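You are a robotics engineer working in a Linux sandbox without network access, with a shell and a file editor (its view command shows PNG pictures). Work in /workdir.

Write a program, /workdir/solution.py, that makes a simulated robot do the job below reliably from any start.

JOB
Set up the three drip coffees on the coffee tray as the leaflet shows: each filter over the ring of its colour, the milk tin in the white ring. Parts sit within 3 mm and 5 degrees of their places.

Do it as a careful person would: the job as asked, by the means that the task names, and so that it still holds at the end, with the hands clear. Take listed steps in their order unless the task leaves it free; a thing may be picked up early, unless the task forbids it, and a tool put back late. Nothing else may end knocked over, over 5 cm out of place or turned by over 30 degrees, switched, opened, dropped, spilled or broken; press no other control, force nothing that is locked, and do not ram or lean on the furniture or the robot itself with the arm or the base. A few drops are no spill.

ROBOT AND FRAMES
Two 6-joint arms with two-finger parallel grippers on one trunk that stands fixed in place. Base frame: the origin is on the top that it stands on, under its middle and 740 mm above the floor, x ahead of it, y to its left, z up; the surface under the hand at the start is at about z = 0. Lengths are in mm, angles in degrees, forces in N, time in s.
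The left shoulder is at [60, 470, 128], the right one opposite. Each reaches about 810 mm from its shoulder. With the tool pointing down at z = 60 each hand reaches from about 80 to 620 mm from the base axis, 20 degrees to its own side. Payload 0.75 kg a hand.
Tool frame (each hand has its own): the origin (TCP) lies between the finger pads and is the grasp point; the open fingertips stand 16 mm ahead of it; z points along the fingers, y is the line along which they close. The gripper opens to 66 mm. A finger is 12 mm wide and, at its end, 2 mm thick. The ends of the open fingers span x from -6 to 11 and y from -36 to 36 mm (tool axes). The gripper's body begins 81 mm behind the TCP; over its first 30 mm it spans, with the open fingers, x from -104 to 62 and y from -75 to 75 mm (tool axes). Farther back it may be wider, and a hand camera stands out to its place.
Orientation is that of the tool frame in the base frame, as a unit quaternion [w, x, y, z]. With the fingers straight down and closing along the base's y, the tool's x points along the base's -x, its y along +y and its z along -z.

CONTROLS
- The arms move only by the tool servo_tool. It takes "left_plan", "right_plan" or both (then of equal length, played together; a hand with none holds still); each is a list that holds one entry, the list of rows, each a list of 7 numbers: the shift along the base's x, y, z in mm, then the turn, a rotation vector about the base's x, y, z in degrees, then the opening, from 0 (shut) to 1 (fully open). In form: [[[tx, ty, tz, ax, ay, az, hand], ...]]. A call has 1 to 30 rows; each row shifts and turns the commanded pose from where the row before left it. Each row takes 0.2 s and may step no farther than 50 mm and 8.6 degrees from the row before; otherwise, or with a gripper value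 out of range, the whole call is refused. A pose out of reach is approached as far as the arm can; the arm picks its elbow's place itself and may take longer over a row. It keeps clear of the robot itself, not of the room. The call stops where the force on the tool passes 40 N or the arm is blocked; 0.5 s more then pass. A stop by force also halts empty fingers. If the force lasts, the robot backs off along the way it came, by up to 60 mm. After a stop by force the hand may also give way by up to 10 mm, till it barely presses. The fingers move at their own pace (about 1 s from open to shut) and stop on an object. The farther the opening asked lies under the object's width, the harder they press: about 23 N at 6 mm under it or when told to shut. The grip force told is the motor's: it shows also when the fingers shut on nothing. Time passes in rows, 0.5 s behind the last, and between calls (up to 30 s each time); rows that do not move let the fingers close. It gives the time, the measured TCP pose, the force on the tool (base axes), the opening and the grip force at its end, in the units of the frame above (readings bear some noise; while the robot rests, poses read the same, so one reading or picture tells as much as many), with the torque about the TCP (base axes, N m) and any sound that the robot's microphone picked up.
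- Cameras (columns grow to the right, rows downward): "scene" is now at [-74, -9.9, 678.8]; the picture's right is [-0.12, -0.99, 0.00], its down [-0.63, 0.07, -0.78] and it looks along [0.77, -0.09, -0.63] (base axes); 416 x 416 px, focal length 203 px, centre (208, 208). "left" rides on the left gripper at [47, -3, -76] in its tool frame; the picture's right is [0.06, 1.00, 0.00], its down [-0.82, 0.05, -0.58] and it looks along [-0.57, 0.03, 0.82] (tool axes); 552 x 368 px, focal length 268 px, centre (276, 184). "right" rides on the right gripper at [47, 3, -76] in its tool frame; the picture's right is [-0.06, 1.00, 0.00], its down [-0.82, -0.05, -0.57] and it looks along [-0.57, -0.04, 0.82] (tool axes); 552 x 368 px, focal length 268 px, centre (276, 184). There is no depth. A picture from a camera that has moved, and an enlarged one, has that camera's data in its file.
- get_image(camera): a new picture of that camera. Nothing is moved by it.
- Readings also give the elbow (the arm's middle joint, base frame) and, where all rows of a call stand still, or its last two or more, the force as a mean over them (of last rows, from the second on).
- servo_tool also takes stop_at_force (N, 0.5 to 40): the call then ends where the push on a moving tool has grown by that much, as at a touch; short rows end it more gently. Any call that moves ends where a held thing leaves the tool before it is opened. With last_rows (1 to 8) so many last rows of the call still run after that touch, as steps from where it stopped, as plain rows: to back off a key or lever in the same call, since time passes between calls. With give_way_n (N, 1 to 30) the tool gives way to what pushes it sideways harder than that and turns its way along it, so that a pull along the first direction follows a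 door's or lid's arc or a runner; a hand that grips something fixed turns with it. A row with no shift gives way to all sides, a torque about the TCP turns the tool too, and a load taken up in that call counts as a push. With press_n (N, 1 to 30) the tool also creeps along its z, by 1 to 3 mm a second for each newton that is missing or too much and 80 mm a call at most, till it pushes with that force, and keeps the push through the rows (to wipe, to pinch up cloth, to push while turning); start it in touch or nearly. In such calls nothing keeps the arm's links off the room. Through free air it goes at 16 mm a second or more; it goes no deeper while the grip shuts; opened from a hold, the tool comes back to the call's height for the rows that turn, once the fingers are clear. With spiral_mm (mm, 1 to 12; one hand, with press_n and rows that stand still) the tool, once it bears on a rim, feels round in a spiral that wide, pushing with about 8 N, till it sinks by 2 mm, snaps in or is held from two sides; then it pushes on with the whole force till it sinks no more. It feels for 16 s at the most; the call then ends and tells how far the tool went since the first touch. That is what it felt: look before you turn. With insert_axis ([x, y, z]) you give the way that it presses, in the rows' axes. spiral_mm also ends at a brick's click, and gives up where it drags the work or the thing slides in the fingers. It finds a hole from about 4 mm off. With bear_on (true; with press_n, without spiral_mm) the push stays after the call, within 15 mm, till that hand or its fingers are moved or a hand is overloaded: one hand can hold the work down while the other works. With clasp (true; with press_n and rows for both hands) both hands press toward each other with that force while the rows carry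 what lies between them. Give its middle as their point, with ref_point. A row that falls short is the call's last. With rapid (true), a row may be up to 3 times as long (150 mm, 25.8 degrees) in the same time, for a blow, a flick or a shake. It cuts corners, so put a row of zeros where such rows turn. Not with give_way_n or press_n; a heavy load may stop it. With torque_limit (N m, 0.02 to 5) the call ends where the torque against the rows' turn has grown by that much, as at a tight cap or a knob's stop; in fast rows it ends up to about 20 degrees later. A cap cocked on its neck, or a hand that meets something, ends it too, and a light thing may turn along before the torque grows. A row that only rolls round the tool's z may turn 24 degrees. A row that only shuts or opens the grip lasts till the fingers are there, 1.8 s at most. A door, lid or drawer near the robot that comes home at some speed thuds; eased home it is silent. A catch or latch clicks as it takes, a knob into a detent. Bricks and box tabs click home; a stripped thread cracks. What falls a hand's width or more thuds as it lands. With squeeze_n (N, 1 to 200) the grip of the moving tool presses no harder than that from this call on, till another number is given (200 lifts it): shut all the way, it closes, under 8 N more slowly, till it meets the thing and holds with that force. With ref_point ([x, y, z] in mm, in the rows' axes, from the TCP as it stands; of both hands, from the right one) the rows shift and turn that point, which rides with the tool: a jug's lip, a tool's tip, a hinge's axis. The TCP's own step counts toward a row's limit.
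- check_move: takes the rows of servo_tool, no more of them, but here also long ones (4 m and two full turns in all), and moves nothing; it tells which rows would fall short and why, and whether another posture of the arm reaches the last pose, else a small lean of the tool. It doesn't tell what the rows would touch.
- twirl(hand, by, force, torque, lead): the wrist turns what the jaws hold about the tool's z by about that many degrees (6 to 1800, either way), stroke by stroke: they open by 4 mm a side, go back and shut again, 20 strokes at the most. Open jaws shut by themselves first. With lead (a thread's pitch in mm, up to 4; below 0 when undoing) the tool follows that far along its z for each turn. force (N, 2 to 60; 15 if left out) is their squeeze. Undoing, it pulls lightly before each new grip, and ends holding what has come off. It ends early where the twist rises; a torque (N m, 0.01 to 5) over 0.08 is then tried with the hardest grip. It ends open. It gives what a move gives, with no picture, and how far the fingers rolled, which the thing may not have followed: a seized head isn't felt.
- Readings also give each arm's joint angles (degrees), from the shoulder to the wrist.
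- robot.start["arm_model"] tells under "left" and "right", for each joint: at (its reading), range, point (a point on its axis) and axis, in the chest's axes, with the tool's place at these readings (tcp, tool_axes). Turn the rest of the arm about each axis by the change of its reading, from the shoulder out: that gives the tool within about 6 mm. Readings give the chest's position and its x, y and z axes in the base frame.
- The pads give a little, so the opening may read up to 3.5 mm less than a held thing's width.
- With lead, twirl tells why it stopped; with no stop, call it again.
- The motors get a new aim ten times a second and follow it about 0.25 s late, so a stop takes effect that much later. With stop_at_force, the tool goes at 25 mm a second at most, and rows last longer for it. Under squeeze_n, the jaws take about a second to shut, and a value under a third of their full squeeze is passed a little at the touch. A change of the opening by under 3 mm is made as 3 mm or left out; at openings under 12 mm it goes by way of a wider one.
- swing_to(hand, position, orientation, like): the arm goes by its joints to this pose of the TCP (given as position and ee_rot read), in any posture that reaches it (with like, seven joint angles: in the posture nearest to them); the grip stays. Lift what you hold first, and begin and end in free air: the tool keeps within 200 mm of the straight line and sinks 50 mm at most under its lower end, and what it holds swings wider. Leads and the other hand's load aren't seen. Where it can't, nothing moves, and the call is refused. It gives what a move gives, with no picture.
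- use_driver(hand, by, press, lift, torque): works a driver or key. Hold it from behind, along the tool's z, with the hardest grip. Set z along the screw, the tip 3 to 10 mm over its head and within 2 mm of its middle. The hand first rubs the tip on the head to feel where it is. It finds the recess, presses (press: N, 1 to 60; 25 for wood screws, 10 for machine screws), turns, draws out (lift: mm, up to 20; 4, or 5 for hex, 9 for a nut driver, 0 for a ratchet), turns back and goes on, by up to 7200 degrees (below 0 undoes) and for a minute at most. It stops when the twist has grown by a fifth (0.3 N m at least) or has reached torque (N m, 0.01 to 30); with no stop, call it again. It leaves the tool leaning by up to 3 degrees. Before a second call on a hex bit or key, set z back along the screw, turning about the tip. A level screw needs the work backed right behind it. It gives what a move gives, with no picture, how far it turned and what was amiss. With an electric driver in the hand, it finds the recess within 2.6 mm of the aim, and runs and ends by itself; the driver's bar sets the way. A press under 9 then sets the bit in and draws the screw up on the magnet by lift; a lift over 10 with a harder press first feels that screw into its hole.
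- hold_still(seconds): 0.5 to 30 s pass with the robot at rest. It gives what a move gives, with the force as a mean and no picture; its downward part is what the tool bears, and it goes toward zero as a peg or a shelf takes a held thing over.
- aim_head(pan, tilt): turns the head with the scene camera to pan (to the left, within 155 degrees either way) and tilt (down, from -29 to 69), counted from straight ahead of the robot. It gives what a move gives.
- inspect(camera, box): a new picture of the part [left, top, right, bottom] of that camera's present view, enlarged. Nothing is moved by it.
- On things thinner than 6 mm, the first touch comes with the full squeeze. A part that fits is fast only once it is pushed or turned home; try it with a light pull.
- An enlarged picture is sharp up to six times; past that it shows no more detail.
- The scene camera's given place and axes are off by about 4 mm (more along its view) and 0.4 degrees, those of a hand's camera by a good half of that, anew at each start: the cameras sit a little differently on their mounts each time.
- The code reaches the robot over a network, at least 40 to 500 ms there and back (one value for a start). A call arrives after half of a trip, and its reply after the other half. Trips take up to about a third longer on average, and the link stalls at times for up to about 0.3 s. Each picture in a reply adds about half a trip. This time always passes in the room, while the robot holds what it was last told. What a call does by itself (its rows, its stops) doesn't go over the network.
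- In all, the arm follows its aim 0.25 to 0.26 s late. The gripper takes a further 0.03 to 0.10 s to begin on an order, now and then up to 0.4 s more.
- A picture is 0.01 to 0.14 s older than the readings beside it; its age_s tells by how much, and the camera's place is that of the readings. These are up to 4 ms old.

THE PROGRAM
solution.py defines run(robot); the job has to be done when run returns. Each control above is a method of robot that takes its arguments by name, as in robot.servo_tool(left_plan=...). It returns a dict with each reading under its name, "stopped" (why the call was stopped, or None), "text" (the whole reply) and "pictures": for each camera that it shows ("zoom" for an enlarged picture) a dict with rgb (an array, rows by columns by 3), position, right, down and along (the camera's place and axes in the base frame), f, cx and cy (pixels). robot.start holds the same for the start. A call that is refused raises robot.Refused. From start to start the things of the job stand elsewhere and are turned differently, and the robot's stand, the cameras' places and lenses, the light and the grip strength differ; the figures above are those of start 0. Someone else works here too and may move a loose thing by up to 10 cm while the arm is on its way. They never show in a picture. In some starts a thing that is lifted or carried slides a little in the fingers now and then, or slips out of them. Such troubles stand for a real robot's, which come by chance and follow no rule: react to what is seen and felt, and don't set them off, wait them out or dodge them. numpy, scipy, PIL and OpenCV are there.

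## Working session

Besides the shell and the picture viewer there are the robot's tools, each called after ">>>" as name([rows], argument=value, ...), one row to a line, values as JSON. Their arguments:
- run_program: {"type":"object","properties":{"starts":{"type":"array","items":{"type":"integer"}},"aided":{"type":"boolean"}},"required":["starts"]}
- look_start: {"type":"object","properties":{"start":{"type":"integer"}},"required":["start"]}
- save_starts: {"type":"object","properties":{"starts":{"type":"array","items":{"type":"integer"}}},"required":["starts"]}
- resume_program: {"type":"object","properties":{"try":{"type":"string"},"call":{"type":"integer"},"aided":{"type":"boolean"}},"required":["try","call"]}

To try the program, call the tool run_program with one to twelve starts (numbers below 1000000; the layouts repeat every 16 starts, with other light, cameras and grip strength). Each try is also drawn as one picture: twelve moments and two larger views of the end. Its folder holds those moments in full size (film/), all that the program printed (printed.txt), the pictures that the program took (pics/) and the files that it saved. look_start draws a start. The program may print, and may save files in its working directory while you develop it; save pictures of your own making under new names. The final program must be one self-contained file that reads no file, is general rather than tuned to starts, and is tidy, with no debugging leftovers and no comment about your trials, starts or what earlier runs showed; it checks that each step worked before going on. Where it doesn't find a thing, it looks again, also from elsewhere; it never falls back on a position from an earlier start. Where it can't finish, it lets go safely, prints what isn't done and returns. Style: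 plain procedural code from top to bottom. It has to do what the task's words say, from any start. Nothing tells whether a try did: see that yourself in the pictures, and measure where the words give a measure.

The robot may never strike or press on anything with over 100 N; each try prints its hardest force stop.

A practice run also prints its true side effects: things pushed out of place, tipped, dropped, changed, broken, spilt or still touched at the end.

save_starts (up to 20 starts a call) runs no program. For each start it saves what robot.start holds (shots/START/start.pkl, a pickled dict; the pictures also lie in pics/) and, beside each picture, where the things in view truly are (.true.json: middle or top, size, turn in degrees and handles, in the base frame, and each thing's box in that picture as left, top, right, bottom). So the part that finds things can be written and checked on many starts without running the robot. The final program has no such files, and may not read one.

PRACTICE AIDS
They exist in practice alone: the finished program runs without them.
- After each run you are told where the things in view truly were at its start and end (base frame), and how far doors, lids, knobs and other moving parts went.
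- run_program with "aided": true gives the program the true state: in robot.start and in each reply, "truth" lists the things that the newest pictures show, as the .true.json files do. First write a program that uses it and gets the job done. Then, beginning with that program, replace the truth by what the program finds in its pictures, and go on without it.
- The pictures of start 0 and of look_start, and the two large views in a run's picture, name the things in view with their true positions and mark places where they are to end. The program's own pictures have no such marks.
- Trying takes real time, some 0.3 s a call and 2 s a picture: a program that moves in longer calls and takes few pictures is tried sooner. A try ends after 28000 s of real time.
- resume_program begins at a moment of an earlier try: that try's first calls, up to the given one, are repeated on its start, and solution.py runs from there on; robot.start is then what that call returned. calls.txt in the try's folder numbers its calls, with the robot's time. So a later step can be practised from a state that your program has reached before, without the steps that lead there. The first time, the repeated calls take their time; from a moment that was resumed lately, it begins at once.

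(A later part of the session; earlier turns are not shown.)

>>> run_program(starts=[2,6,8,13], aided=true)

```text
start 2: the program ran to its end; ended at 1195 s after 832 calls; force stops 0; side effects: none; picture: runs/017_start2/film.png
truly, at the start (base frame, mm): coffee tray middle [482.0, -20.0, 21.0], turned 90.0 degrees; small drip glass middle [376.0, -445.0, 40.0], turned 10.0 degrees; red drip plate middle [502.0, -277.0, 17.0], turned 90.0 degrees; red filter chamber middle [391.0, 130.0, 39.0], turned 2.0 degrees; coffee press disc middle [483.0, -183.0, 24.0], turned 155.0 degrees; red filter lid middle [670.0, -22.0, 21.0], turned 14.0 degrees; small drip glass middle [390.0, -322.0, 48.0], turned 105.0 degrees; gold drip plate middle [502.0, 139.0, 17.0], turned 90.0 degrees; gold filter chamber middle [397.0, -179.0, 39.0], turned 180.0 degrees; coffee press disc middle [617.0, -308.0, 24.0], turned -168.0 degrees; small drip glass middle [364.0, 251.0, 48.0], turned -65.0 degrees; teal drip plate middle [635.0, -201.0, 17.0], turned 119.0 degrees; teal filter chamber middle [513.0, -440.0, 35.0], turned 72.0 degrees; coffee press disc middle [578.0, 293.0, 24.0], turned -59.0 degrees; teal filter lid middle [502.0, 237.0, 23.0], turned 90.0 degrees; small milk tin middle [677.0, 253.0, 31.0], turned -128.0 degrees
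truly, at the end (base frame, mm): coffee tray middle [482.0, -20.0, 21.0], turned 90.0 degrees; small drip glass middle [535.0, -72.0, 62.0], turned 46.0 degrees; red drip plate middle [430.0, -72.0, 105.0], turned 113.0 degrees; red filter chamber middle [429.0, -72.0, 135.0], turned -90.0 degrees; coffee press disc middle [534.0, -71.0, 142.0], turned 147.0 degrees; red filter lid middle [429.0, -72.0, 175.0], turned 36.0 degrees; small drip glass middle [430.0, -72.0, 62.0], turned 128.0 degrees; gold drip plate middle [430.0, 32.0, 105.0], turned 65.0 degrees; gold filter chamber middle [431.0, 32.0, 135.0], turned -90.0 degrees; gold filter lid middle [430.0, 32.0, 175.0], turned -28.0 degrees; small drip glass middle [430.0, 31.0, 62.0], turned -119.0 degrees; teal drip plate middle [534.0, -72.0, 105.0], turned 134.0 degrees; teal filter chamber middle [534.0, -73.0, 135.0], turned 90.0 degrees; coffee press disc middle [431.0, 33.0, 142.0], turned -91.0 degrees; teal filter lid middle [535.0, -72.0, 175.0], turned 1.0 degrees; small milk tin middle [534.0, 31.0, 48.0], turned 147.0 degrees
The tin: it has shifted too far in the fingers.
The glass: it doesn't go into its seat.
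The three coffees and the tin are set up.

start 6: the program ran to its end; ended at 890 s after 520 calls; force stops 0; side effects: none; picture: runs/017_start6/film.png
truly, at the start (base frame, mm): coffee tray middle [482.0, -20.0, 21.0], turned 90.0 degrees; small drip glass middle [357.0, -402.0, 48.0], turned -60.0 degrees; red drip plate middle [502.0, -277.0, 17.0], turned 90.0 degrees; red filter chamber middle [388.0, 192.0, 39.0], turned -113.0 degrees; coffee press disc middle [502.0, -179.0, 24.0], turned 90.0 degrees; red filter lid middle [681.0, 73.0, 19.0], turned -167.0 degrees; small drip glass middle [372.0, -310.0, 48.0], turned 129.0 degrees; gold drip plate middle [502.0, 139.0, 17.0], turned 90.0 degrees; gold filter chamber middle [384.0, -219.0, 39.0], turned 7.0 degrees; coffee press disc middle [587.0, -275.0, 24.0], turned 157.0 degrees; gold filter lid middle [634.0, -376.0, 23.0], turned -135.0 degrees; small drip glass middle [607.0, 236.0, 48.0], turned -155.0 degrees; teal drip plate middle [649.0, -107.0, 17.0], turned -159.0 degrees; teal filter chamber middle [520.0, -403.0, 39.0], turned 69.0 degrees; coffee press disc middle [618.0, 334.0, 24.0], turned -36.0 degrees; teal filter lid middle [502.0, 237.0, 23.0], turned 90.0 degrees
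truly, at the end (base frame, mm): coffee tray middle [482.0, -20.0, 21.0], turned 90.0 degrees; red drip plate middle [431.0, -73.0, 105.0], turned 113.0 degrees; red filter chamber middle [431.0, -72.0, 135.0], turned -90.0 degrees; red filter lid middle [430.0, -72.0, 175.0], turned 170.0 degrees; small drip glass middle [430.0, -73.0, 62.0], turned 149.0 degrees; gold drip plate middle [430.0, 32.0, 105.0], turned 77.0 degrees; gold filter chamber middle [431.0, 32.0, 135.0], turned 90.0 degrees; gold filter lid middle [430.0, 31.0, 175.0], turned -91.0 degrees; small drip glass middle [431.0, 32.0, 62.0], turned 178.0 degrees; teal drip plate middle [534.0, -73.0, 105.0], turned 174.0 degrees; teal filter chamber middle [534.0, -72.0, 135.0], turned 90.0 degrees; teal filter lid middle [534.0, -72.0, 175.0], turned 14.0 degrees; orange t-shirt middle [313.0, 508.0, 32.0], its own corners (two of the hem, then the upper outer ends) [[317.0, 429.0, 1.0], [309.0, 501.0, 1.0], [411.0, 557.0, 1.0], [236.0, 453.0, 1.0]], the middle of its top edge [336.0, 592.0, 5.0], 20% lying open
The three coffees and the tin are set up.

start 8: the program ran to its end; ended at 763 s after 429 calls; force stops 0; side effects: none; picture: runs/017_start8/film.png
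truly, at the start (base frame, mm): coffee tray middle [482.0, -20.0, 21.0], turned 90.0 degrees; small drip glass middle [380.0, -435.0, 45.0], turned -63.0 degrees; red drip plate middle [502.0, -277.0, 17.0], turned 90.0 degrees; red filter chamber middle [397.0, 139.0, 39.0], turned 180.0 degrees; coffee press disc middle [536.0, -166.0, 24.0], turned 173.0 degrees; red filter lid middle [661.0, -23.0, 23.0], turned 41.0 degrees; small drip glass middle [401.0, -321.0, 48.0], turned -81.0 degrees; gold drip plate middle [502.0, 139.0, 17.0], turned 90.0 degrees; gold filter chamber middle [397.0, -179.0, 39.0], turned 180.0 degrees; coffee press disc middle [607.0, -277.0, 24.0], turned 90.0 degrees; gold filter lid middle [617.0, -415.0, 23.0], turned 132.0 degrees; small drip glass middle [549.0, 373.0, 48.0], turned -161.0 degrees; teal drip plate middle [671.0, -159.0, 14.0], turned -152.0 degrees; teal filter chamber middle [492.0, -450.0, 31.0], turned -93.0 degrees; coffee press disc middle [655.0, 300.0, 24.0], turned 138.0 degrees; teal filter lid middle [502.0, 237.0, 23.0], turned 90.0 degrees
truly, at the end (base frame, mm): coffee tray middle [482.0, -20.0, 21.0], turned 90.0 degrees; small drip glass middle [534.0, -73.0, 62.0], turned -32.0 degrees; red drip plate middle [431.0, -72.0, 105.0], turned 114.0 degrees; red filter chamber middle [416.0, 181.0, 40.0], turned 166.0 degrees; coffee press disc middle [536.0, -166.0, 24.0], turned 173.0 degrees; red filter lid middle [591.0, -207.0, 23.0], turned 54.0 degrees; small drip glass middle [430.0, -71.0, 62.0], turned -56.0 degrees; gold drip plate middle [431.0, 32.0, 105.0], turned 65.0 degrees; gold filter chamber middle [431.0, 32.0, 135.0], turned -90.0 degrees; coffee press disc middle [607.0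, -277.0, 24.0], turned 90.0 degrees; gold filter lid middle [617.0, -415.0, 23.0], turned 132.0 degrees; small drip glass middle [429.0, 32.0, 62.0], turned 160.0 degrees; teal drip plate middle [534.0, -72.0, 105.0], turned -140.0 degrees; teal filter chamber middle [535.0, -73.0, 135.0], turned -91.0 degrees; coffee press disc middle [655.0, 300.0, 24.0], turned 138.0 degrees; teal filter lid middle [535.0, -370.0, 23.0], turned 34.0 degrees
The red chamber: it slipped out.
Not done: there is no chamber at the red ring; there is no disc at the teal ring; there is no disc at the gold ring; there is no disc at the red ring; there is no lid at the teal ring; there is no lid at the gold ring; there is no lid at the red ring.

start 13: the program ran to its end; ended at 603 s after 329 calls; force stops 0; side effects: none; picture: runs/017_start13/film.png
truly, at the start (base frame, mm): coffee tray middle [482.0, -70.0, 21.0], turned 90.0 degrees; small drip glass middle [390.0, -495.0, 44.0], turned 121.0 degrees; red drip plate middle [502.0, -327.0, 17.0], turned 90.0 degrees; red filter chamber middle [397.0, 89.0, 39.0], turned 180.0 degrees; coffee press disc middle [502.0, -229.0, 24.0], turned 90.0 degrees; red filter lid middle [672.0, 108.0, 20.0], turned 158.0 degrees; small drip glass middle [412.0, -371.0, 48.0], turned 163.0 degrees; gold drip plate middle [668.0, -38.0, 15.0], turned -159.0 degrees; gold filter chamber middle [371.0, -247.0, 39.0], turned 26.0 degrees; coffee press disc middle [609.0, -352.0, 24.0], turned -178.0 degrees; gold filter lid middle [647.0, -442.0, 23.0], turned 26.0 degrees; small drip glass middle [606.0, 282.0, 48.0], turned 122.0 degrees; teal drip plate middle [671.0, -205.0, 14.0], turned -174.0 degrees; teal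 filter chamber middle [491.0, -482.0, 37.0], turned 172.0 degrees; coffee press disc middle [558.0, 178.0, 24.0], turned -38.0 degrees; teal filter lid middle [415.0, 198.0, 23.0], turned -179.0 degrees
truly, at the end (base frame, mm): coffee tray middle [482.0, -70.0, 21.0], turned 90.0 degrees; small drip glass middle [534.0, -123.0, 62.0], turned 170.0 degrees; red drip plate middle [430.0, -123.0, 105.0], turned 115.0 degrees; red filter chamber middle [500.0, -330.0, 39.0], turned -111.0 degrees; coffee press disc middle [502.0, -229.0, 24.0], turned 90.0 degrees; red filter lid middle [625.0, 245.0, 23.0], turned 143.0 degrees; small drip glass middle [430.0, -122.0, 62.0], turned -170.0 degrees; gold drip plate middle [668.0, -38.0, 15.0], turned -159.0 degrees; gold filter chamber middle [371.0, -247.0, 39.0], turned 26.0 degrees; coffee press disc middle [609.0, -352.0, 24.0], turned -178.0 degrees; gold filter lid middle [647.0, -442.0, 23.0], turned 26.0 degrees; small drip glass middle [430.0, -17.0, 62.0], turned 89.0 degrees; teal drip plate middle [535.0, -122.0, 105.0], turned -160.0 degrees; teal filter chamber middle [491.0, -482.0, 37.0], turned 172.0 degrees; coffee press disc middle [558.0, 178.0, 24.0], turned -38.0 degrees; teal filter lid middle [554.0, -419.0, 23.0], turned 141.0 degrees
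The glass: it isn't where it was.
Not done: there is no plate at the gold ring; there is no chamber at the teal ring; there is no chamber at the gold ring; there is no chamber at the red ring; there is no disc at the teal ring; there is no disc at the gold ring; there is no disc at the red ring; there is no lid at the teal ring; there is no lid at the gold ring; there is no lid at the red ring.
```

```bash
cd /workdir; cat > dev/ev.sh <<'E'
#!/bin/bash
# events of runs, with the move that they belong to
for r in "$@"; do echo "== $r"; awk '/ MOVE /{m=$0; next} /^ *[0-9]+ [A-Z][A-Z]/{if(m!=""&&$2!="END"&&!($2=="FOUND"&&$4=="least")){print m; m=""} print}' /workdir/runs/$r/notes.txt | cut -c1-220; done
E
chmod +x dev/ev.sh; dev/ev.sh 017_start2 017_start6 017_start8 017_start13; grep -h "ease" runs/017_start6/notes.txt | tail -24
```

```text
== 017_start2
 15 FOUND 16 least 0.59
 89 MOVE t164 tin: [667. 254.   6.] -> white left lean 36 take 0 put 0 cost 6
115 REDO off [0.7 2.1] dz 0.3 tilt 1.2  
115 MOVE t208 tin: [530.  35.  22.] -> white left lean 24 take 0 put 0 cost 2
117 AGAIN tin: 0.58>0.58 [0. 0. 0.] [0. 0. 0.]
136 REDO off [-2.8  0.8] dz 0.6 tilt 2.5  
136 MOVE t233 tin: [527.  34.  22.] -> white left lean 24 take 0 put 0 cost 2
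148 ASIDE
158 TROUBLE it has shifted too far in the fingers
158 RESURVEY
178 MOVE t275 tin: [439. 227.   8.] -> white left lean 24 take 24 put 0 cost 5
205 AGAIN tin: 0.54>0.66 [-2.2 -0.   0.9] [-0.3  2.1 -0. ]
205 REDO off [-2.8  2.4] dz 1.9 tilt 2.8  is off its place
205 MOVE t319 tin: [527.  36.  22.] -> white left lean 28 take 36 put 0 cost 4
207 AGAIN tin: 0.37>0.66 [-0.7  0.9  2.7] [ 1.5  2.  -0. ]
225 EASE FAILED 6 [ 1.7 -1.   8.8] tilt 0.4
235 EASE FAILED 7 [ 0.5 -0.8  7.4] tilt 0.6
278 MOVE t418 glass: [359. 252.   8.] -> gold left lean 8 take 0 put 0 cost 0
317 EASE FAILED 24 [ 1.2 -1.   2.2] tilt 0.8
331 EASE FAILED 11 [ 0.4 -0.9 16.2] tilt 0.3
342 EASE FAILED 8 [ 0.2  0.8 14.7] tilt 0.5
343 ASIDE
352 TROUBLE it doesn't go into its seat
352 RESURVEY
372 MOVE t519 glass: [425. 227.   8.] -> gold left lean 8 take 36 put 0 cost 2
396 EASE FAILED 10 [ 0.  -1.3 10.1] tilt 0.2
426 AGAIN glass: 0.58>0.58 [0. 0. 0.] [0. 0. 0.]
604 MOVE t881 disc: [ 478. -182.    8.] -> teal right lean 28 take 12 put 0 cost 7
623 EASE FAILED 3 [-0.   0.6 54. ] tilt 1.0
644 MOVE t938 disc: [574. 294.   8.] -> gold left lean 19 take 0 put 0 cost 2
662 EASE FAILED 3 [ 0.4 -1.  46.8] tilt 0.3
747 MOVE t1090 lid:gold [ 617. -446.   -0.] -> gold right lean 32 take 0 put 0 cost 3
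769 EASE FAILED 6 [0.  0.8 3.6] tilt 0.6
782 MOVE t1143 lid:red [ 550. -170.    8.] -> red right lean 19 take 12 put 0 cost 1
811 RESURVEY
832 END cpu 77
== 017_start6
 15 FOUND 16 least 0.75
115 MOVE t223 glass: [600. 239.   8.] -> gold left lean 14 take 0 put 0 cost 1
119 AGAIN glass: 0.57>0.57 [0. 0. 0.] [0. 0. 0.]
280 MOVE t508 chamber:red [381. 195.   8.] -> red left lean 40 take -36 put 2 cost 7
304 REDO off [ 2.  -1.2] dz -0.2 tilt 0.4 yaw -0.6 
468 MOVE t824 lid:red [673.  76.   4.] -> red left lean 56 take 0 put 0 cost 19
496 RESURVEY
520 END cpu 59
== 017_start8
 15 FOUND 16 least 0.73
 84 MOVE t167 tin: [309. 351.   6.] -> white left lean 24 take -36 put 0 cost 3
110 AGAIN tin: 0.54>0.54 [0. 0. 0.] [0. 0. 0.]
110 REDO off [-0.2  2.2] dz 0.8 tilt 2.3  
110 MOVE t214 tin: [523.  32.  22.] -> white left lean 24 take 0 put 0 cost 2
133 REDO off [-0.4  2.1] dz 0.9 tilt 1.4  
341 MOVE t596 chamber:red [385. 137.   8.] -> red left lean 36 take 24 put -10 cost 5
355 STOPPED servo_tool stopped in row 10 (left hand): the held thing left the tool; the commanded pose is now the measured one
356 FORGET chamber:red [386.3 137.8 118.2]
358 TROUBLE it slipped out
358 RESURVEY
378 FOUND []
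378 HANDSEARCH [('chamber', 'red')]
380 FOUND []
382 FOUND []
384 FOUND []
386 FOUND []
389 FOUND []
391 FOUND []
393 FOUND []
393 MISSING [('chamber', 'red')]
393 RESURVEY
413 FOUND []
413 HANDSEARCH [('chamber', 'red')]
415 FOUND []
417 FOUND []
419 FOUND []
421 FOUND []
424 FOUND []
426 FOUND []
428 FOUND []
428 MISSING [('chamber', 'red')]
429 END cpu 71
== 017_start13
 15 FOUND 16 least 0.68
127 MOVE t266 glass: [ 393. -485.    4.] -> teal right lean 14 take 0 put 0 cost 1
131 AGAIN glass: 0.12>0.12 [0. 0. 0.] [0. 0. 0.]
131 FORGET glass: [ 392.8 -485.4    3.8]
131 TROUBLE it isn't where it was
131 RESURVEY
151 FOUND [('glass:', [365.0, -550.0, -0.0], [-0.0, 0.0, 1.0], np.float64(0.76))]
266 MOVE t506 plate:teal [ 678. -205.   -0.] -> teal right lean 44 take 0 put 0 cost 8
268 AGAIN plate:teal 0.54>0.74 [-7.1 -1.   6.1] [-0.6  4.3  0.2]
288 MOVE t540 lid:red [672. 111.   6.] -> [630. 249.  10.] left lean 56 take 0 put -24 cost 20
308 RESURVEY
329 END cpu 108
290    ease 5 [0.5 0.2 0.5] tilt 0.2
300    ease 3 [0.4 0.4 1. ] tilt 1.3
301    ease 0 [0.3 0.4 0.5] tilt 1.3
314    ease 4 [-0.3 -0.4 -0.1] tilt 0.4
323    ease 4 [-0.1  0.7 -1.6] tilt 0.3
324    ease 0 [-0.   0.5 -1.6] tilt 0.2
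334    ease 4 [-0.3  0.1  0.5] tilt 0.1
355    ease 15 [ 0.5  0.1 -0.8] tilt 0.3
356    ease 0 [-0.2 -0.5 -0.1] tilt 0.4
369    ease 5 [0.2 0.5 0.8] tilt 0.3
389    ease 13 [-0.3  0.1  0.5] tilt 0.6
391    ease 1 [-0.4 -0.1 -1.5] tilt 0.8
404    ease 5 [ 0.9  0.4 -2.1] tilt 0.6
423    ease 13 [-0.1  0.3  1.1] tilt 0.6
424    ease 0 [-0.4 -0.4  0.8] tilt 1.2
434    ease 4 [-0.6  0.2 -1. ] tilt 0.2
445    ease 5 [-0.2  0.2 -1.1] tilt 0.2
446    ease 0 [-0.3  0.1 -1.6] tilt 0.1
456    ease 4 [0.3 0.6 0. ] tilt 0.3
464    ease 1 [ 0.2 -0.5  0.7] tilt 1.1
465    ease 0 [ 0.4 -0.5  0.3] tilt 1.1
481    ease 6 [ 0.7  0.6 -0.7] tilt 1.1
492    ease 5 [ 0.8  0.4 -2.2] tilt 0.8
493    ease 0 [ 1.   0.3 -2.6] tilt 0.9
```

```bash
cd /workdir && wc -l src/*.py && ls runs dev
```

```text
   18 src/a_head.py
  150 src/b_shapes.py
  198 src/c_vision.py
  127 src/d_arm.py
  320 src/e_survey.py
  477 src/f_plan.py
  203 src/g_motion.py
  224 src/h_look.py
  143 src/i_track.py
  235 src/j_job.py
 2095 total
dev:
build.sh
data.py
e_arm.py
e_arm2.py
e_lag.py
ev.sh
exp_common.py
kin0.py
lib.py
mosaic.py
names.py
plot.py
replay.py
sheet.py
showlook.py
t1.py
t10.py
t11.py
t12.py
t13.py
t14.py
t15.py
t16.py
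t17.py
t18.py
t19.py
t2.py
t20.py
t21.py
t22.py
t23.py
t24.py
t25.py
t26.py
t27.py
t28.py
t29.py
t3.py
t30.py
t31.py
t32.py
t33.py
t34.py
t35.py
t36.py
t37.py
t38.py
t39.py
t4.py
t40.py
t41.py
t42.py
t5.py
t6.py
t7.py
t8.py
t9.py
track.py
x_exp1.py
x_exp2.py
x_log.py

runs:
002_start1
003_start0
004_start0
004_start1
005_start0
006_start0
007_start0
007_start1
007_start10
007_start13
007_start2
007_start4
007_start7
007_start8
008_start11
008_start12
008_start14
008_start15
008_start3
008_start5
008_start6
008_start9
009_start12
010_start12
011_start12
012_start5
013_start0
013_start1
013_start11
013_start13
013_start2
013_start4
013_start8
013_start9
014_start10
014_start12
014_start13
014_start14
014_start15
014_start2
014_start3
014_start5
014_start6
014_start7
014_start8
015_start3
016_start3
016_start5
017_start13
017_start2
017_start6
017_start8
```

```bash
cd /workdir && cat src/a_*.py src/b_*.py src/c_*.py
```

```text
"""Sets up three drip coffees on the coffee tray, in the order of the leaflet.

Every part is a turned shape of known profile. Its outline is fitted to the edges in
the head camera's enlarged pictures and in the hand cameras' pictures. The same fits
tell where a hand truly is and how a part sits in the fingers.
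Lengths are in mm; angles are in radians unless a name or a comment says degrees.
"""
import itertools

import cv2
import numpy as np
from scipy.optimize import lsq_linear
from scipy.spatial import ConvexHull
from scipy.spatial.transform import Rotation

UP = np.array([0.0, 0.0, 1.0])
DEG = np.pi / 180

# ---------------------------------------------------------------- the parts

# Profiles as (radius, height). "solid" is the cut through the material, "rims" are the
# circles that show as edges, and "walls" are the faces that show as side outlines.
SHAPES = {
    "glass": {
        "solid": [(0, 0), (24.8, 0), (29, 80), (26, 80), (21.8, 10), (0, 10)],
        "rims": [(29, 80), (26, 80), (24.7, 1.5), (21.8, 10)],
        "walls": [(24.8, 1.5, 28.9, 80)]},
    "tin": {
        "solid": [(0, 0), (25, 0), (25, 52), (0, 52)],
        "rims": [(24.8, 51.7), (24.8, 48), (24.8, 41), (24.8, 11), (24.8, 4)],
        "walls": [(24.7, 2, 24.7, 50)]},
    "plate": {
        "solid": [(0, 0), (23.3, 0), (23.3, 6.5), (40, 6.5), (40, 8), (28, 8.5), (28, 17),
                  (25.3, 17), (25.3, 8.5), (0, 8.5)],
        "rims": [(40, 7.9), (27.9, 16.9), (25.3, 16.8), (28, 8.7)],
        "walls": []},
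    "chamber": {
        "solid": [(0, 0), (23.4, 0), (23.4, 11), (28.4, 16), (28.4, 62), (26, 62), (26, 22),
                  (0, 22)],
        "rims": [(28.5, 62), (26.1, 62), (28.3, 15.8), (23.4, 1.7)],
        "walls": [(28.3, 16, 28.3, 62)]},
    "disc": {
        "solid": [(0, 0), (24, 0), (24, 3), (3, 3), (3, 16), (6.4, 16), (6.4, 32), (0, 32)],
        "rims": [(24.1, 3), (5.6, 32), (6.4, 16.3)],
        "walls": [(6.4, 16, 6.4, 31), (2.9, 3, 2.9, 16)]},
    "lid": {
        "solid": [(0, 0), (24.3, 0), (24.3, 6), (29.8, 6), (29.8, 7.5), (20, 12), (7.5, 14.5),
                  (7.5, 29), (0, 29)],
        "rims": [(29.7, 7.4), (7.2, 28.6), (7.6, 14.6)],
        "walls": [(7.5, 15, 7.5, 28)]},
    "handle": {
        "solid": [(0, 28), (5.3, 28), (5.3, 40), (0, 40)],
        "rims": [(4.8, 39.5)],
        "walls": [(5.3, 29, 5.3, 39)]},
    "ring": {
        "solid": [(26.2, 0), (31.2, 0), (31.2, 12), (26.2, 12)],
        "rims": [(31.2, 12), (26.1, 10.9), (31.1, 0.1), (26.2, 0)],
        "walls": []},
}
HANDLE_HEIGHT = 50.0
GRID = 4


def solid_map(profile):
    """The profile as a bitmap over (height, radius), a little shrunk."""
    bitmap = np.zeros((100 * GRID, 100 * GRID), np.uint8)
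    cv2.fillPoly(bitmap, [np.int32(np.array(profile) * GRID + [0, 4 * GRID])], 1)
    return cv2.erode(bitmap, np.ones((5, 5), np.uint8)) > 0


SOLIDS = {kind: solid_map(shape["solid"]) for kind, shape in SHAPES.items()}
HEIGHT = {kind: max(z for _, z in shape["solid"]) for kind, shape in SHAPES.items()}
RADIUS = {kind: max(r for r, _ in shape["solid"]) for kind, shape in SHAPES.items()}


def turn(vector):
    return Rotation.from_rotvec(vector).as_matrix()


def turn_of(matrix):
    return Rotation.from_matrix(matrix).as_rotvec()


def about_z(angle):
    c, s = np.cos(angle), np.sin(angle)
    return np.array([[c, -s, 0], [s, c, 0], [0, 0, 1.0]])


def about_y(angle):
    c, s = np.cos(angle), np.sin(angle)
    return np.array([[c, 0, s], [0, 1.0, 0], [-s, 0, c]])


def unit(vectors):
    return vectors / np.maximum(np.linalg.norm(vectors, axis=-1, keepdims=True), 1e-9)


def new_part(kind, colour, position, rotation=None):
    """A part's place "p" is the middle of its underside, and "R" holds its axes."""
    return {"kind": kind, "colour": colour, "p": np.array(position, float),
            "R": np.eye(3) if rotation is None else np.array(rotation, float)}


def pieces_of(part):
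    """The turned shapes that make up a part, each as (kind, origin, axes)."""
    pieces = [(part["kind"], part["p"], part["R"])] if part["kind"] in SHAPES else []
    if part["kind"] == "chamber" and part.get("handles"):
        hub = part["p"] + HANDLE_HEIGHT * part["R"][:, 2]
        pieces += [("handle", hub, part["R"] @ about_y(side * np.pi / 2)) for side in (1, -1)]
    return pieces


def outline(part, eye, spacing):
    """Points and tangents of all the edges of a part, as seen from the eye."""
    points, tangents = [], []
    for start, end in part.get("lines", []):
        count = max(2, int(np.linalg.norm(end - start) / spacing))
        line = start + np.outer((np.arange(count) + 0.5) / count, end - start)
        points.append(line @ part["R"].T + part["p"])
        tangents.append(np.tile(part["R"] @ unit(end - start), (count, 1)))
    for kind, origin, axes in pieces_of(part):
        ex, ey, ez = (eye - origin) @ axes
        own_points, own_tangents = [], []
        for r, z in SHAPES[kind]["rims"]:
            a = np.linspace(0, 2 * np.pi, max(8, int(2 * np.pi * r / spacing)), endpoint=False)
            own_points.append(np.c_[r * np.cos(a), r * np.sin(a), np.full(len(a), z)])
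            own_tangents.append(np.c_[-np.sin(a), np.cos(a), np.zeros(len(a))])
        for r0, z0, r1, z1 in SHAPES[kind]["walls"]:
            cosine = (r0 + (r1 - r0) / (z1 - z0) * (ez - z0)) / max(np.hypot(ex, ey), 1e-6)
            if abs(cosine) > 0.9:
                continue
            count = max(2, int((z1 - z0) / spacing))
            for side in (1, -1):
                a = np.arctan2(ey, ex) + side * np.arccos(cosine)
                foot = np.array([r0 * np.cos(a), r0 * np.sin(a), z0])
                run = np.array([r1 * np.cos(a), r1 * np.sin(a), z1]) - foot
                own_points.append(foot + np.outer((np.arange(count) + 0.5) / count, run))
                own_tangents.append(np.tile(unit(run), (count, 1)))
        points.append(np.vstack(own_points) @ axes.T + origin)
        tangents.append(np.vstack(own_tangents) @ axes.T)
    return np.vstack(points), np.vstack(tangents)


def hidden_by_parts(points, eye, parts):
    """Which of the points an opaque part hides from the eye."""
    hidden = np.zeros(len(points), bool)
    rays = unit(eye - points)
    for part in parts:
        if part["kind"] == "glass":
            continue
        for kind, origin, axes in pieces_of(part):
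            size = np.hypot(RADIUS[kind], HEIGHT[kind] / 2)
            to_middle = origin + axes[:, 2] * HEIGHT[kind] / 2 - points
            along = np.sum(to_middle * rays, 1)
            half = np.sqrt(np.maximum(size ** 2 - np.sum(to_middle ** 2, 1) + along ** 2, 0))
            near = np.flatnonzero((half > 0) & (along + half > 1) & ~hidden)
            if not len(near):
                continue
            first = np.maximum(along - half, 0.5)[near, None]
            steps = first + np.linspace(0, 1, 90) * ((along + half)[near, None] - first)
            local = (((points[near] - origin) @ axes)[:, None]
                     + steps[..., None] * (rays[near] @ axes)[:, None])
            column = np.minimum(np.hypot(local[..., 0], local[..., 1]), 99) * GRID
            row = np.clip(local[..., 2] + 4, 0, 99) * GRID
            hidden[near] = SOLIDS[kind][row.astype(int), column.astype(int)].any(1)
    return hidden


# ---------------------------------------------------------------- pictures and edge fits

def view_of(picture):
    """A picture made ready for edge searches. The columns of "R" are the camera's axes."""
    left, _, right = np.linalg.svd(np.array([picture[k] for k in ("right", "down", "along")]).T)
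    rgb = picture["rgb"]
    tones = cv2.GaussianBlur(rgb.astype(np.float32), (0, 0), 0.6)
    return {"rgb": rgb, "tones": tones, "p": np.array(picture["position"], float),
            "R": left @ right, "f": picture["f"], "blocks": [],
            "centre": np.array([picture["cx"], picture["cy"]]) - 0.5}


def project(view, points):
    local = (np.asarray(points, float) - view["p"]) @ view["R"]
    return view["centre"] + view["f"] * local[..., :2] / np.maximum(local[..., 2:], 1.0)


def inside(view, pixels, margin):
    height, width = view["rgb"].shape[:2]
    return ((pixels >= margin).all(-1) & (pixels[..., 0] < width - 1 - margin)
            & (pixels[..., 1] < height - 1 - margin))


def hidden_by_robot(view, points):
    """Which points lie behind one of the view's convex blocks, given in the camera's frame."""
    points = (points - view["p"]) @ view["R"]
    hidden = np.zeros(len(points), bool)
    for planes in view["blocks"]:
        start = points @ planes[:, :3].T + planes[:, 3]
        change = planes[:, 3] - start
        crossing = -start / np.where(np.abs(change) < 1e-9, 1e-9, change)
        enter = np.where(change < 0, crossing, 0).max(1)
        leave = np.where(change >= 0, crossing, 1).min(1)
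        hidden |= np.maximum(enter, 0) < np.minimum(leave, 1)
    return hidden


def visible_outline(view, part, parts, spacing=None):
    """The part's edge points that this view can show, with their tangents."""
    if spacing is None:
        spacing = np.clip(4 * np.linalg.norm(part["p"] - view["p"]) / view["f"], 1.5, 6)
    points, tangents = outline(part, view["p"], spacing)
    keep = inside(view, project(view, points), 3) & ((points - view["p"]) @ view["R"][:, 2] > 20)
    points, tangents = points[keep], tangents[keep]
    keep = ~hidden_by_robot(view, points)
    points, tangents = points[keep], tangents[keep]
    others = [other for other in parts if other is not part]
    keep = ~hidden_by_parts(points, view["p"], [part] + others)
    return points[keep], tangents[keep]


def pixels_and_normals(view, points, tangents):
    pixels = project(view, points)
    along = unit(project(view, points + 0.1 * tangents) - pixels)
    return pixels, np.stack([-along[..., 1], along[..., 0]], -1)


def nearest_edges(view, pixels, normals, reach):
    """For each pixel, the offset along its normal to the likeliest edge, and its strength."""
    count = int(2 * np.ceil(reach)) + 3
    offsets = np.arange(-count, count + 1) * 0.5
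    tones = 0
    for shift in (-1.5, 0, 1.5):
        line = (pixels + shift * normals[:, ::-1] * [1, -1])[:, None] \
            + offsets[:, None] * normals[:, None]
        tones = tones + cv2.remap(view["tones"], np.float32(line), None, cv2.INTER_LINEAR,
                                  borderMode=cv2.BORDER_REPLICATE) / 3
    slope = np.linalg.norm(tones[:, 2:] - tones[:, :-2], axis=2)
    slope *= 100 / (tones.mean((1, 2))[:, None] + 60)
    before, here, after = slope[:, :-2], slope[:, 1:-1], slope[:, 2:]
    offsets = offsets[2:-2]
    merit = np.where((here > before) & (here >= after), here / (here + 8), 0)
    merit = merit * np.exp(-(offsets / reach) ** 2)
    best = np.arange(len(pixels)), merit.argmax(1)
    bend = np.minimum(before[best] - 2 * here[best] + after[best], -1e-6)
    offset = offsets[best[1]] + np.clip(0.25 * (before[best] - after[best]) / bend, -0.3, 0.3)
    return offset, np.where(merit[best] > 0, here[best] ** 2 / (here[best] ** 2 + 12), 0)


def shift_body(body, twist, pivot):
    """Shifts a part or a view by twist[:3] and turns it about the pivot by twist[3:]."""
    rotation = turn(twist[3:])
    body["p"] = pivot + rotation @ (body["p"] - pivot) + twist[:3]
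    body["R"] = rotation @ body["R"]


def cross_matrix(v):
    return np.array([[0, -v[2], v[1]], [v[2], 0, -v[0]], [-v[1], v[0], 0]])


def loose(bodies, shift, degrees, pivot):
    """One unknown of a fit: bodies that move as one, and how far they may be off."""
    spread = np.r_[np.broadcast_to(shift, 3), np.broadcast_to(degrees, 3) * DEG]
    return {"bodies": bodies, "pivot": np.array(pivot, float), "twist": np.zeros(6),
            "prior": np.diag(1 / spread ** 2)}


def fit(sightings, unknowns, parts, reaches=(5, 3, 2, 1.5, 1.5)):
    """Moves the unknowns until the outlines of the (view, part) sightings lie on edges.

    Returns, for each sighting, the share of its outline that found an edge and the
    number of its points. Each unknown gets "evidence", what the edges tell about it.
    """
    size = 6 * len(unknowns)
    local = []
    for round_number, reach in enumerate(reaches):
        if round_number in (0, 2):
            local = [visible_outline(view, part, parts) for view, part in sightings]
            local = [((points - part["p"]) @ part["R"], tangents @ part["R"])
                     for (points, tangents), (_, part) in zip(local, sightings)]
        rows, misses, weights, support = [np.zeros((0, size))], [[]], [[]], []
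        for (view, part), (points, tangents) in zip(sightings, local):
            if len(points) < 4:
                support.append((0.0, 0))
                continue
            points, tangents = points @ part["R"].T + part["p"], tangents @ part["R"].T
            pixels, normals = pixels_and_normals(view, points, tangents)
            miss, strength = nearest_edges(view, pixels, normals, reach)
            support.append((np.mean(strength * (np.abs(miss) < 1.0)), len(points)))
            depth = (points - view["p"]) @ view["R"][:, 2]
            outward = np.sum(normals * (pixels - view["centre"]), 1)
            slope = np.c_[view["f"] * normals, -outward] @ view["R"].T / depth[:, None]
            row = np.zeros((len(points), size))
            for k, unknown in enumerate(unknowns):
                sign = (any(body is part for body in unknown["bodies"])
                        - any(body is view for body in unknown["bodies"]))
                if sign:
                    arm = points - unknown["pivot"] - unknown["twist"][:3]
                    row[:, 6 * k:6 * k + 6] = sign * np.c_[slope, np.cross(arm, slope)]
            rows.append(row)
            misses.append(miss)
            weights.append(strength)
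        rows, misses, weights = np.vstack(rows), np.hstack(misses), np.hstack(weights)
        prior = np.zeros((size, size))
        for k, unknown in enumerate(unknowns):
            prior[6 * k:6 * k + 6, 6 * k:6 * k + 6] = unknown["prior"]
        so_far = np.hstack([unknown["twist"] for unknown in unknowns])
        step = np.zeros(size)
        for _ in range(4):
            weight = weights / (1 + ((misses - rows @ step) / (0.4 * reach)) ** 2) ** 2
            evidence = rows.T @ (rows * weight[:, None])
            step = np.linalg.solve(evidence + prior, rows.T @ (weight * misses) - prior @ so_far)
        for k, unknown in enumerate(unknowns):
            own = slice(6 * k, 6 * k + 6)
            for body in unknown["bodies"]:
                shift_body(body, step[own], unknown["pivot"] + unknown["twist"][:3])
            unknown["twist"] = unknown["twist"] + step[own]
            spread = np.linalg.inv(evidence + prior)[own, own]
            unknown["spread"] = spread
    return support


def edge_maps(view, blur):
    """For eight directions, how clearly an edge with that normal lies at each pixel."""
    key = ("maps", blur)
    if key not in view:
        tones = 100 * np.log(view["tones"] + 60)
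        gx, gy = cv2.Sobel(tones, cv2.CV_32F, 1, 0) / 8, cv2.Sobel(tones, cv2.CV_32F, 0, 1) / 8
        xx, xy, yy = (gx * gx).sum(2), (gx * gy).sum(2), (gy * gy).sum(2)
        maps = []
        for angle in np.arange(8) * np.pi / 8:
            c, s = np.float32(np.cos(angle)), np.float32(np.sin(angle))
            power = np.maximum(c * c * xx + 2 * c * s * xy + s * s * yy, 0)
            clear = cv2.GaussianBlur(power / (xx + yy + 8) * (power / (xx + yy + 1e-3)) ** 2,
                                     (0, 0), blur)
            maps.append(clear - 0.7 * cv2.blur(clear, (21, 21)))
        view[key] = np.pad(np.array(maps), ((0, 0), (1, 1), (1, 1)))
    return view[key]


def edge_score(view, pixels, normals, blur):
    """The mean edge clarity over the last axis of an array of pixels."""
    maps = edge_maps(view, blur)
    direction = np.rint(np.arctan2(normals[..., 1], normals[..., 0]) * 8 / np.pi).astype(int) % 8
    column = np.clip(pixels[..., 0] + 1.5, 0, maps.shape[2] - 1).astype(int)
    row = np.clip(pixels[..., 1] + 1.5, 0, maps.shape[1] - 1).astype(int)
    return maps[direction, row, column].mean(-1)


def best_twist(view, points, tangents, twists, pivot, blur=1.0):
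    """Of many small motions of an outline, the one that lays it best on the edges."""
    pick = slice(None, None, len(points) // 250 + 1)
    points, tangents = points[pick], tangents[pick]
    _, normals = pixels_and_normals(view, points, tangents)
    scores = []
    for chunk in np.array_split(twists, len(twists) // 2000 + 1):
        moved = (points - pivot) @ turn(chunk[:, 3:]).transpose(0, 2, 1) + pivot
        scores.append(edge_score(view, project(view, moved + chunk[:, None, :3]), normals, blur))
    scores = np.hstack(scores)
    return twists[scores.argmax()], scores.max()


def twist_grid(*axes):
    """All sums of steps along the given (twist of one step, steps to either side) axes."""
    counts = np.array(list(itertools.product(*[range(-n, n + 1) for _, n in axes])))
    return counts @ np.array([step for step, _ in axes], float)
```

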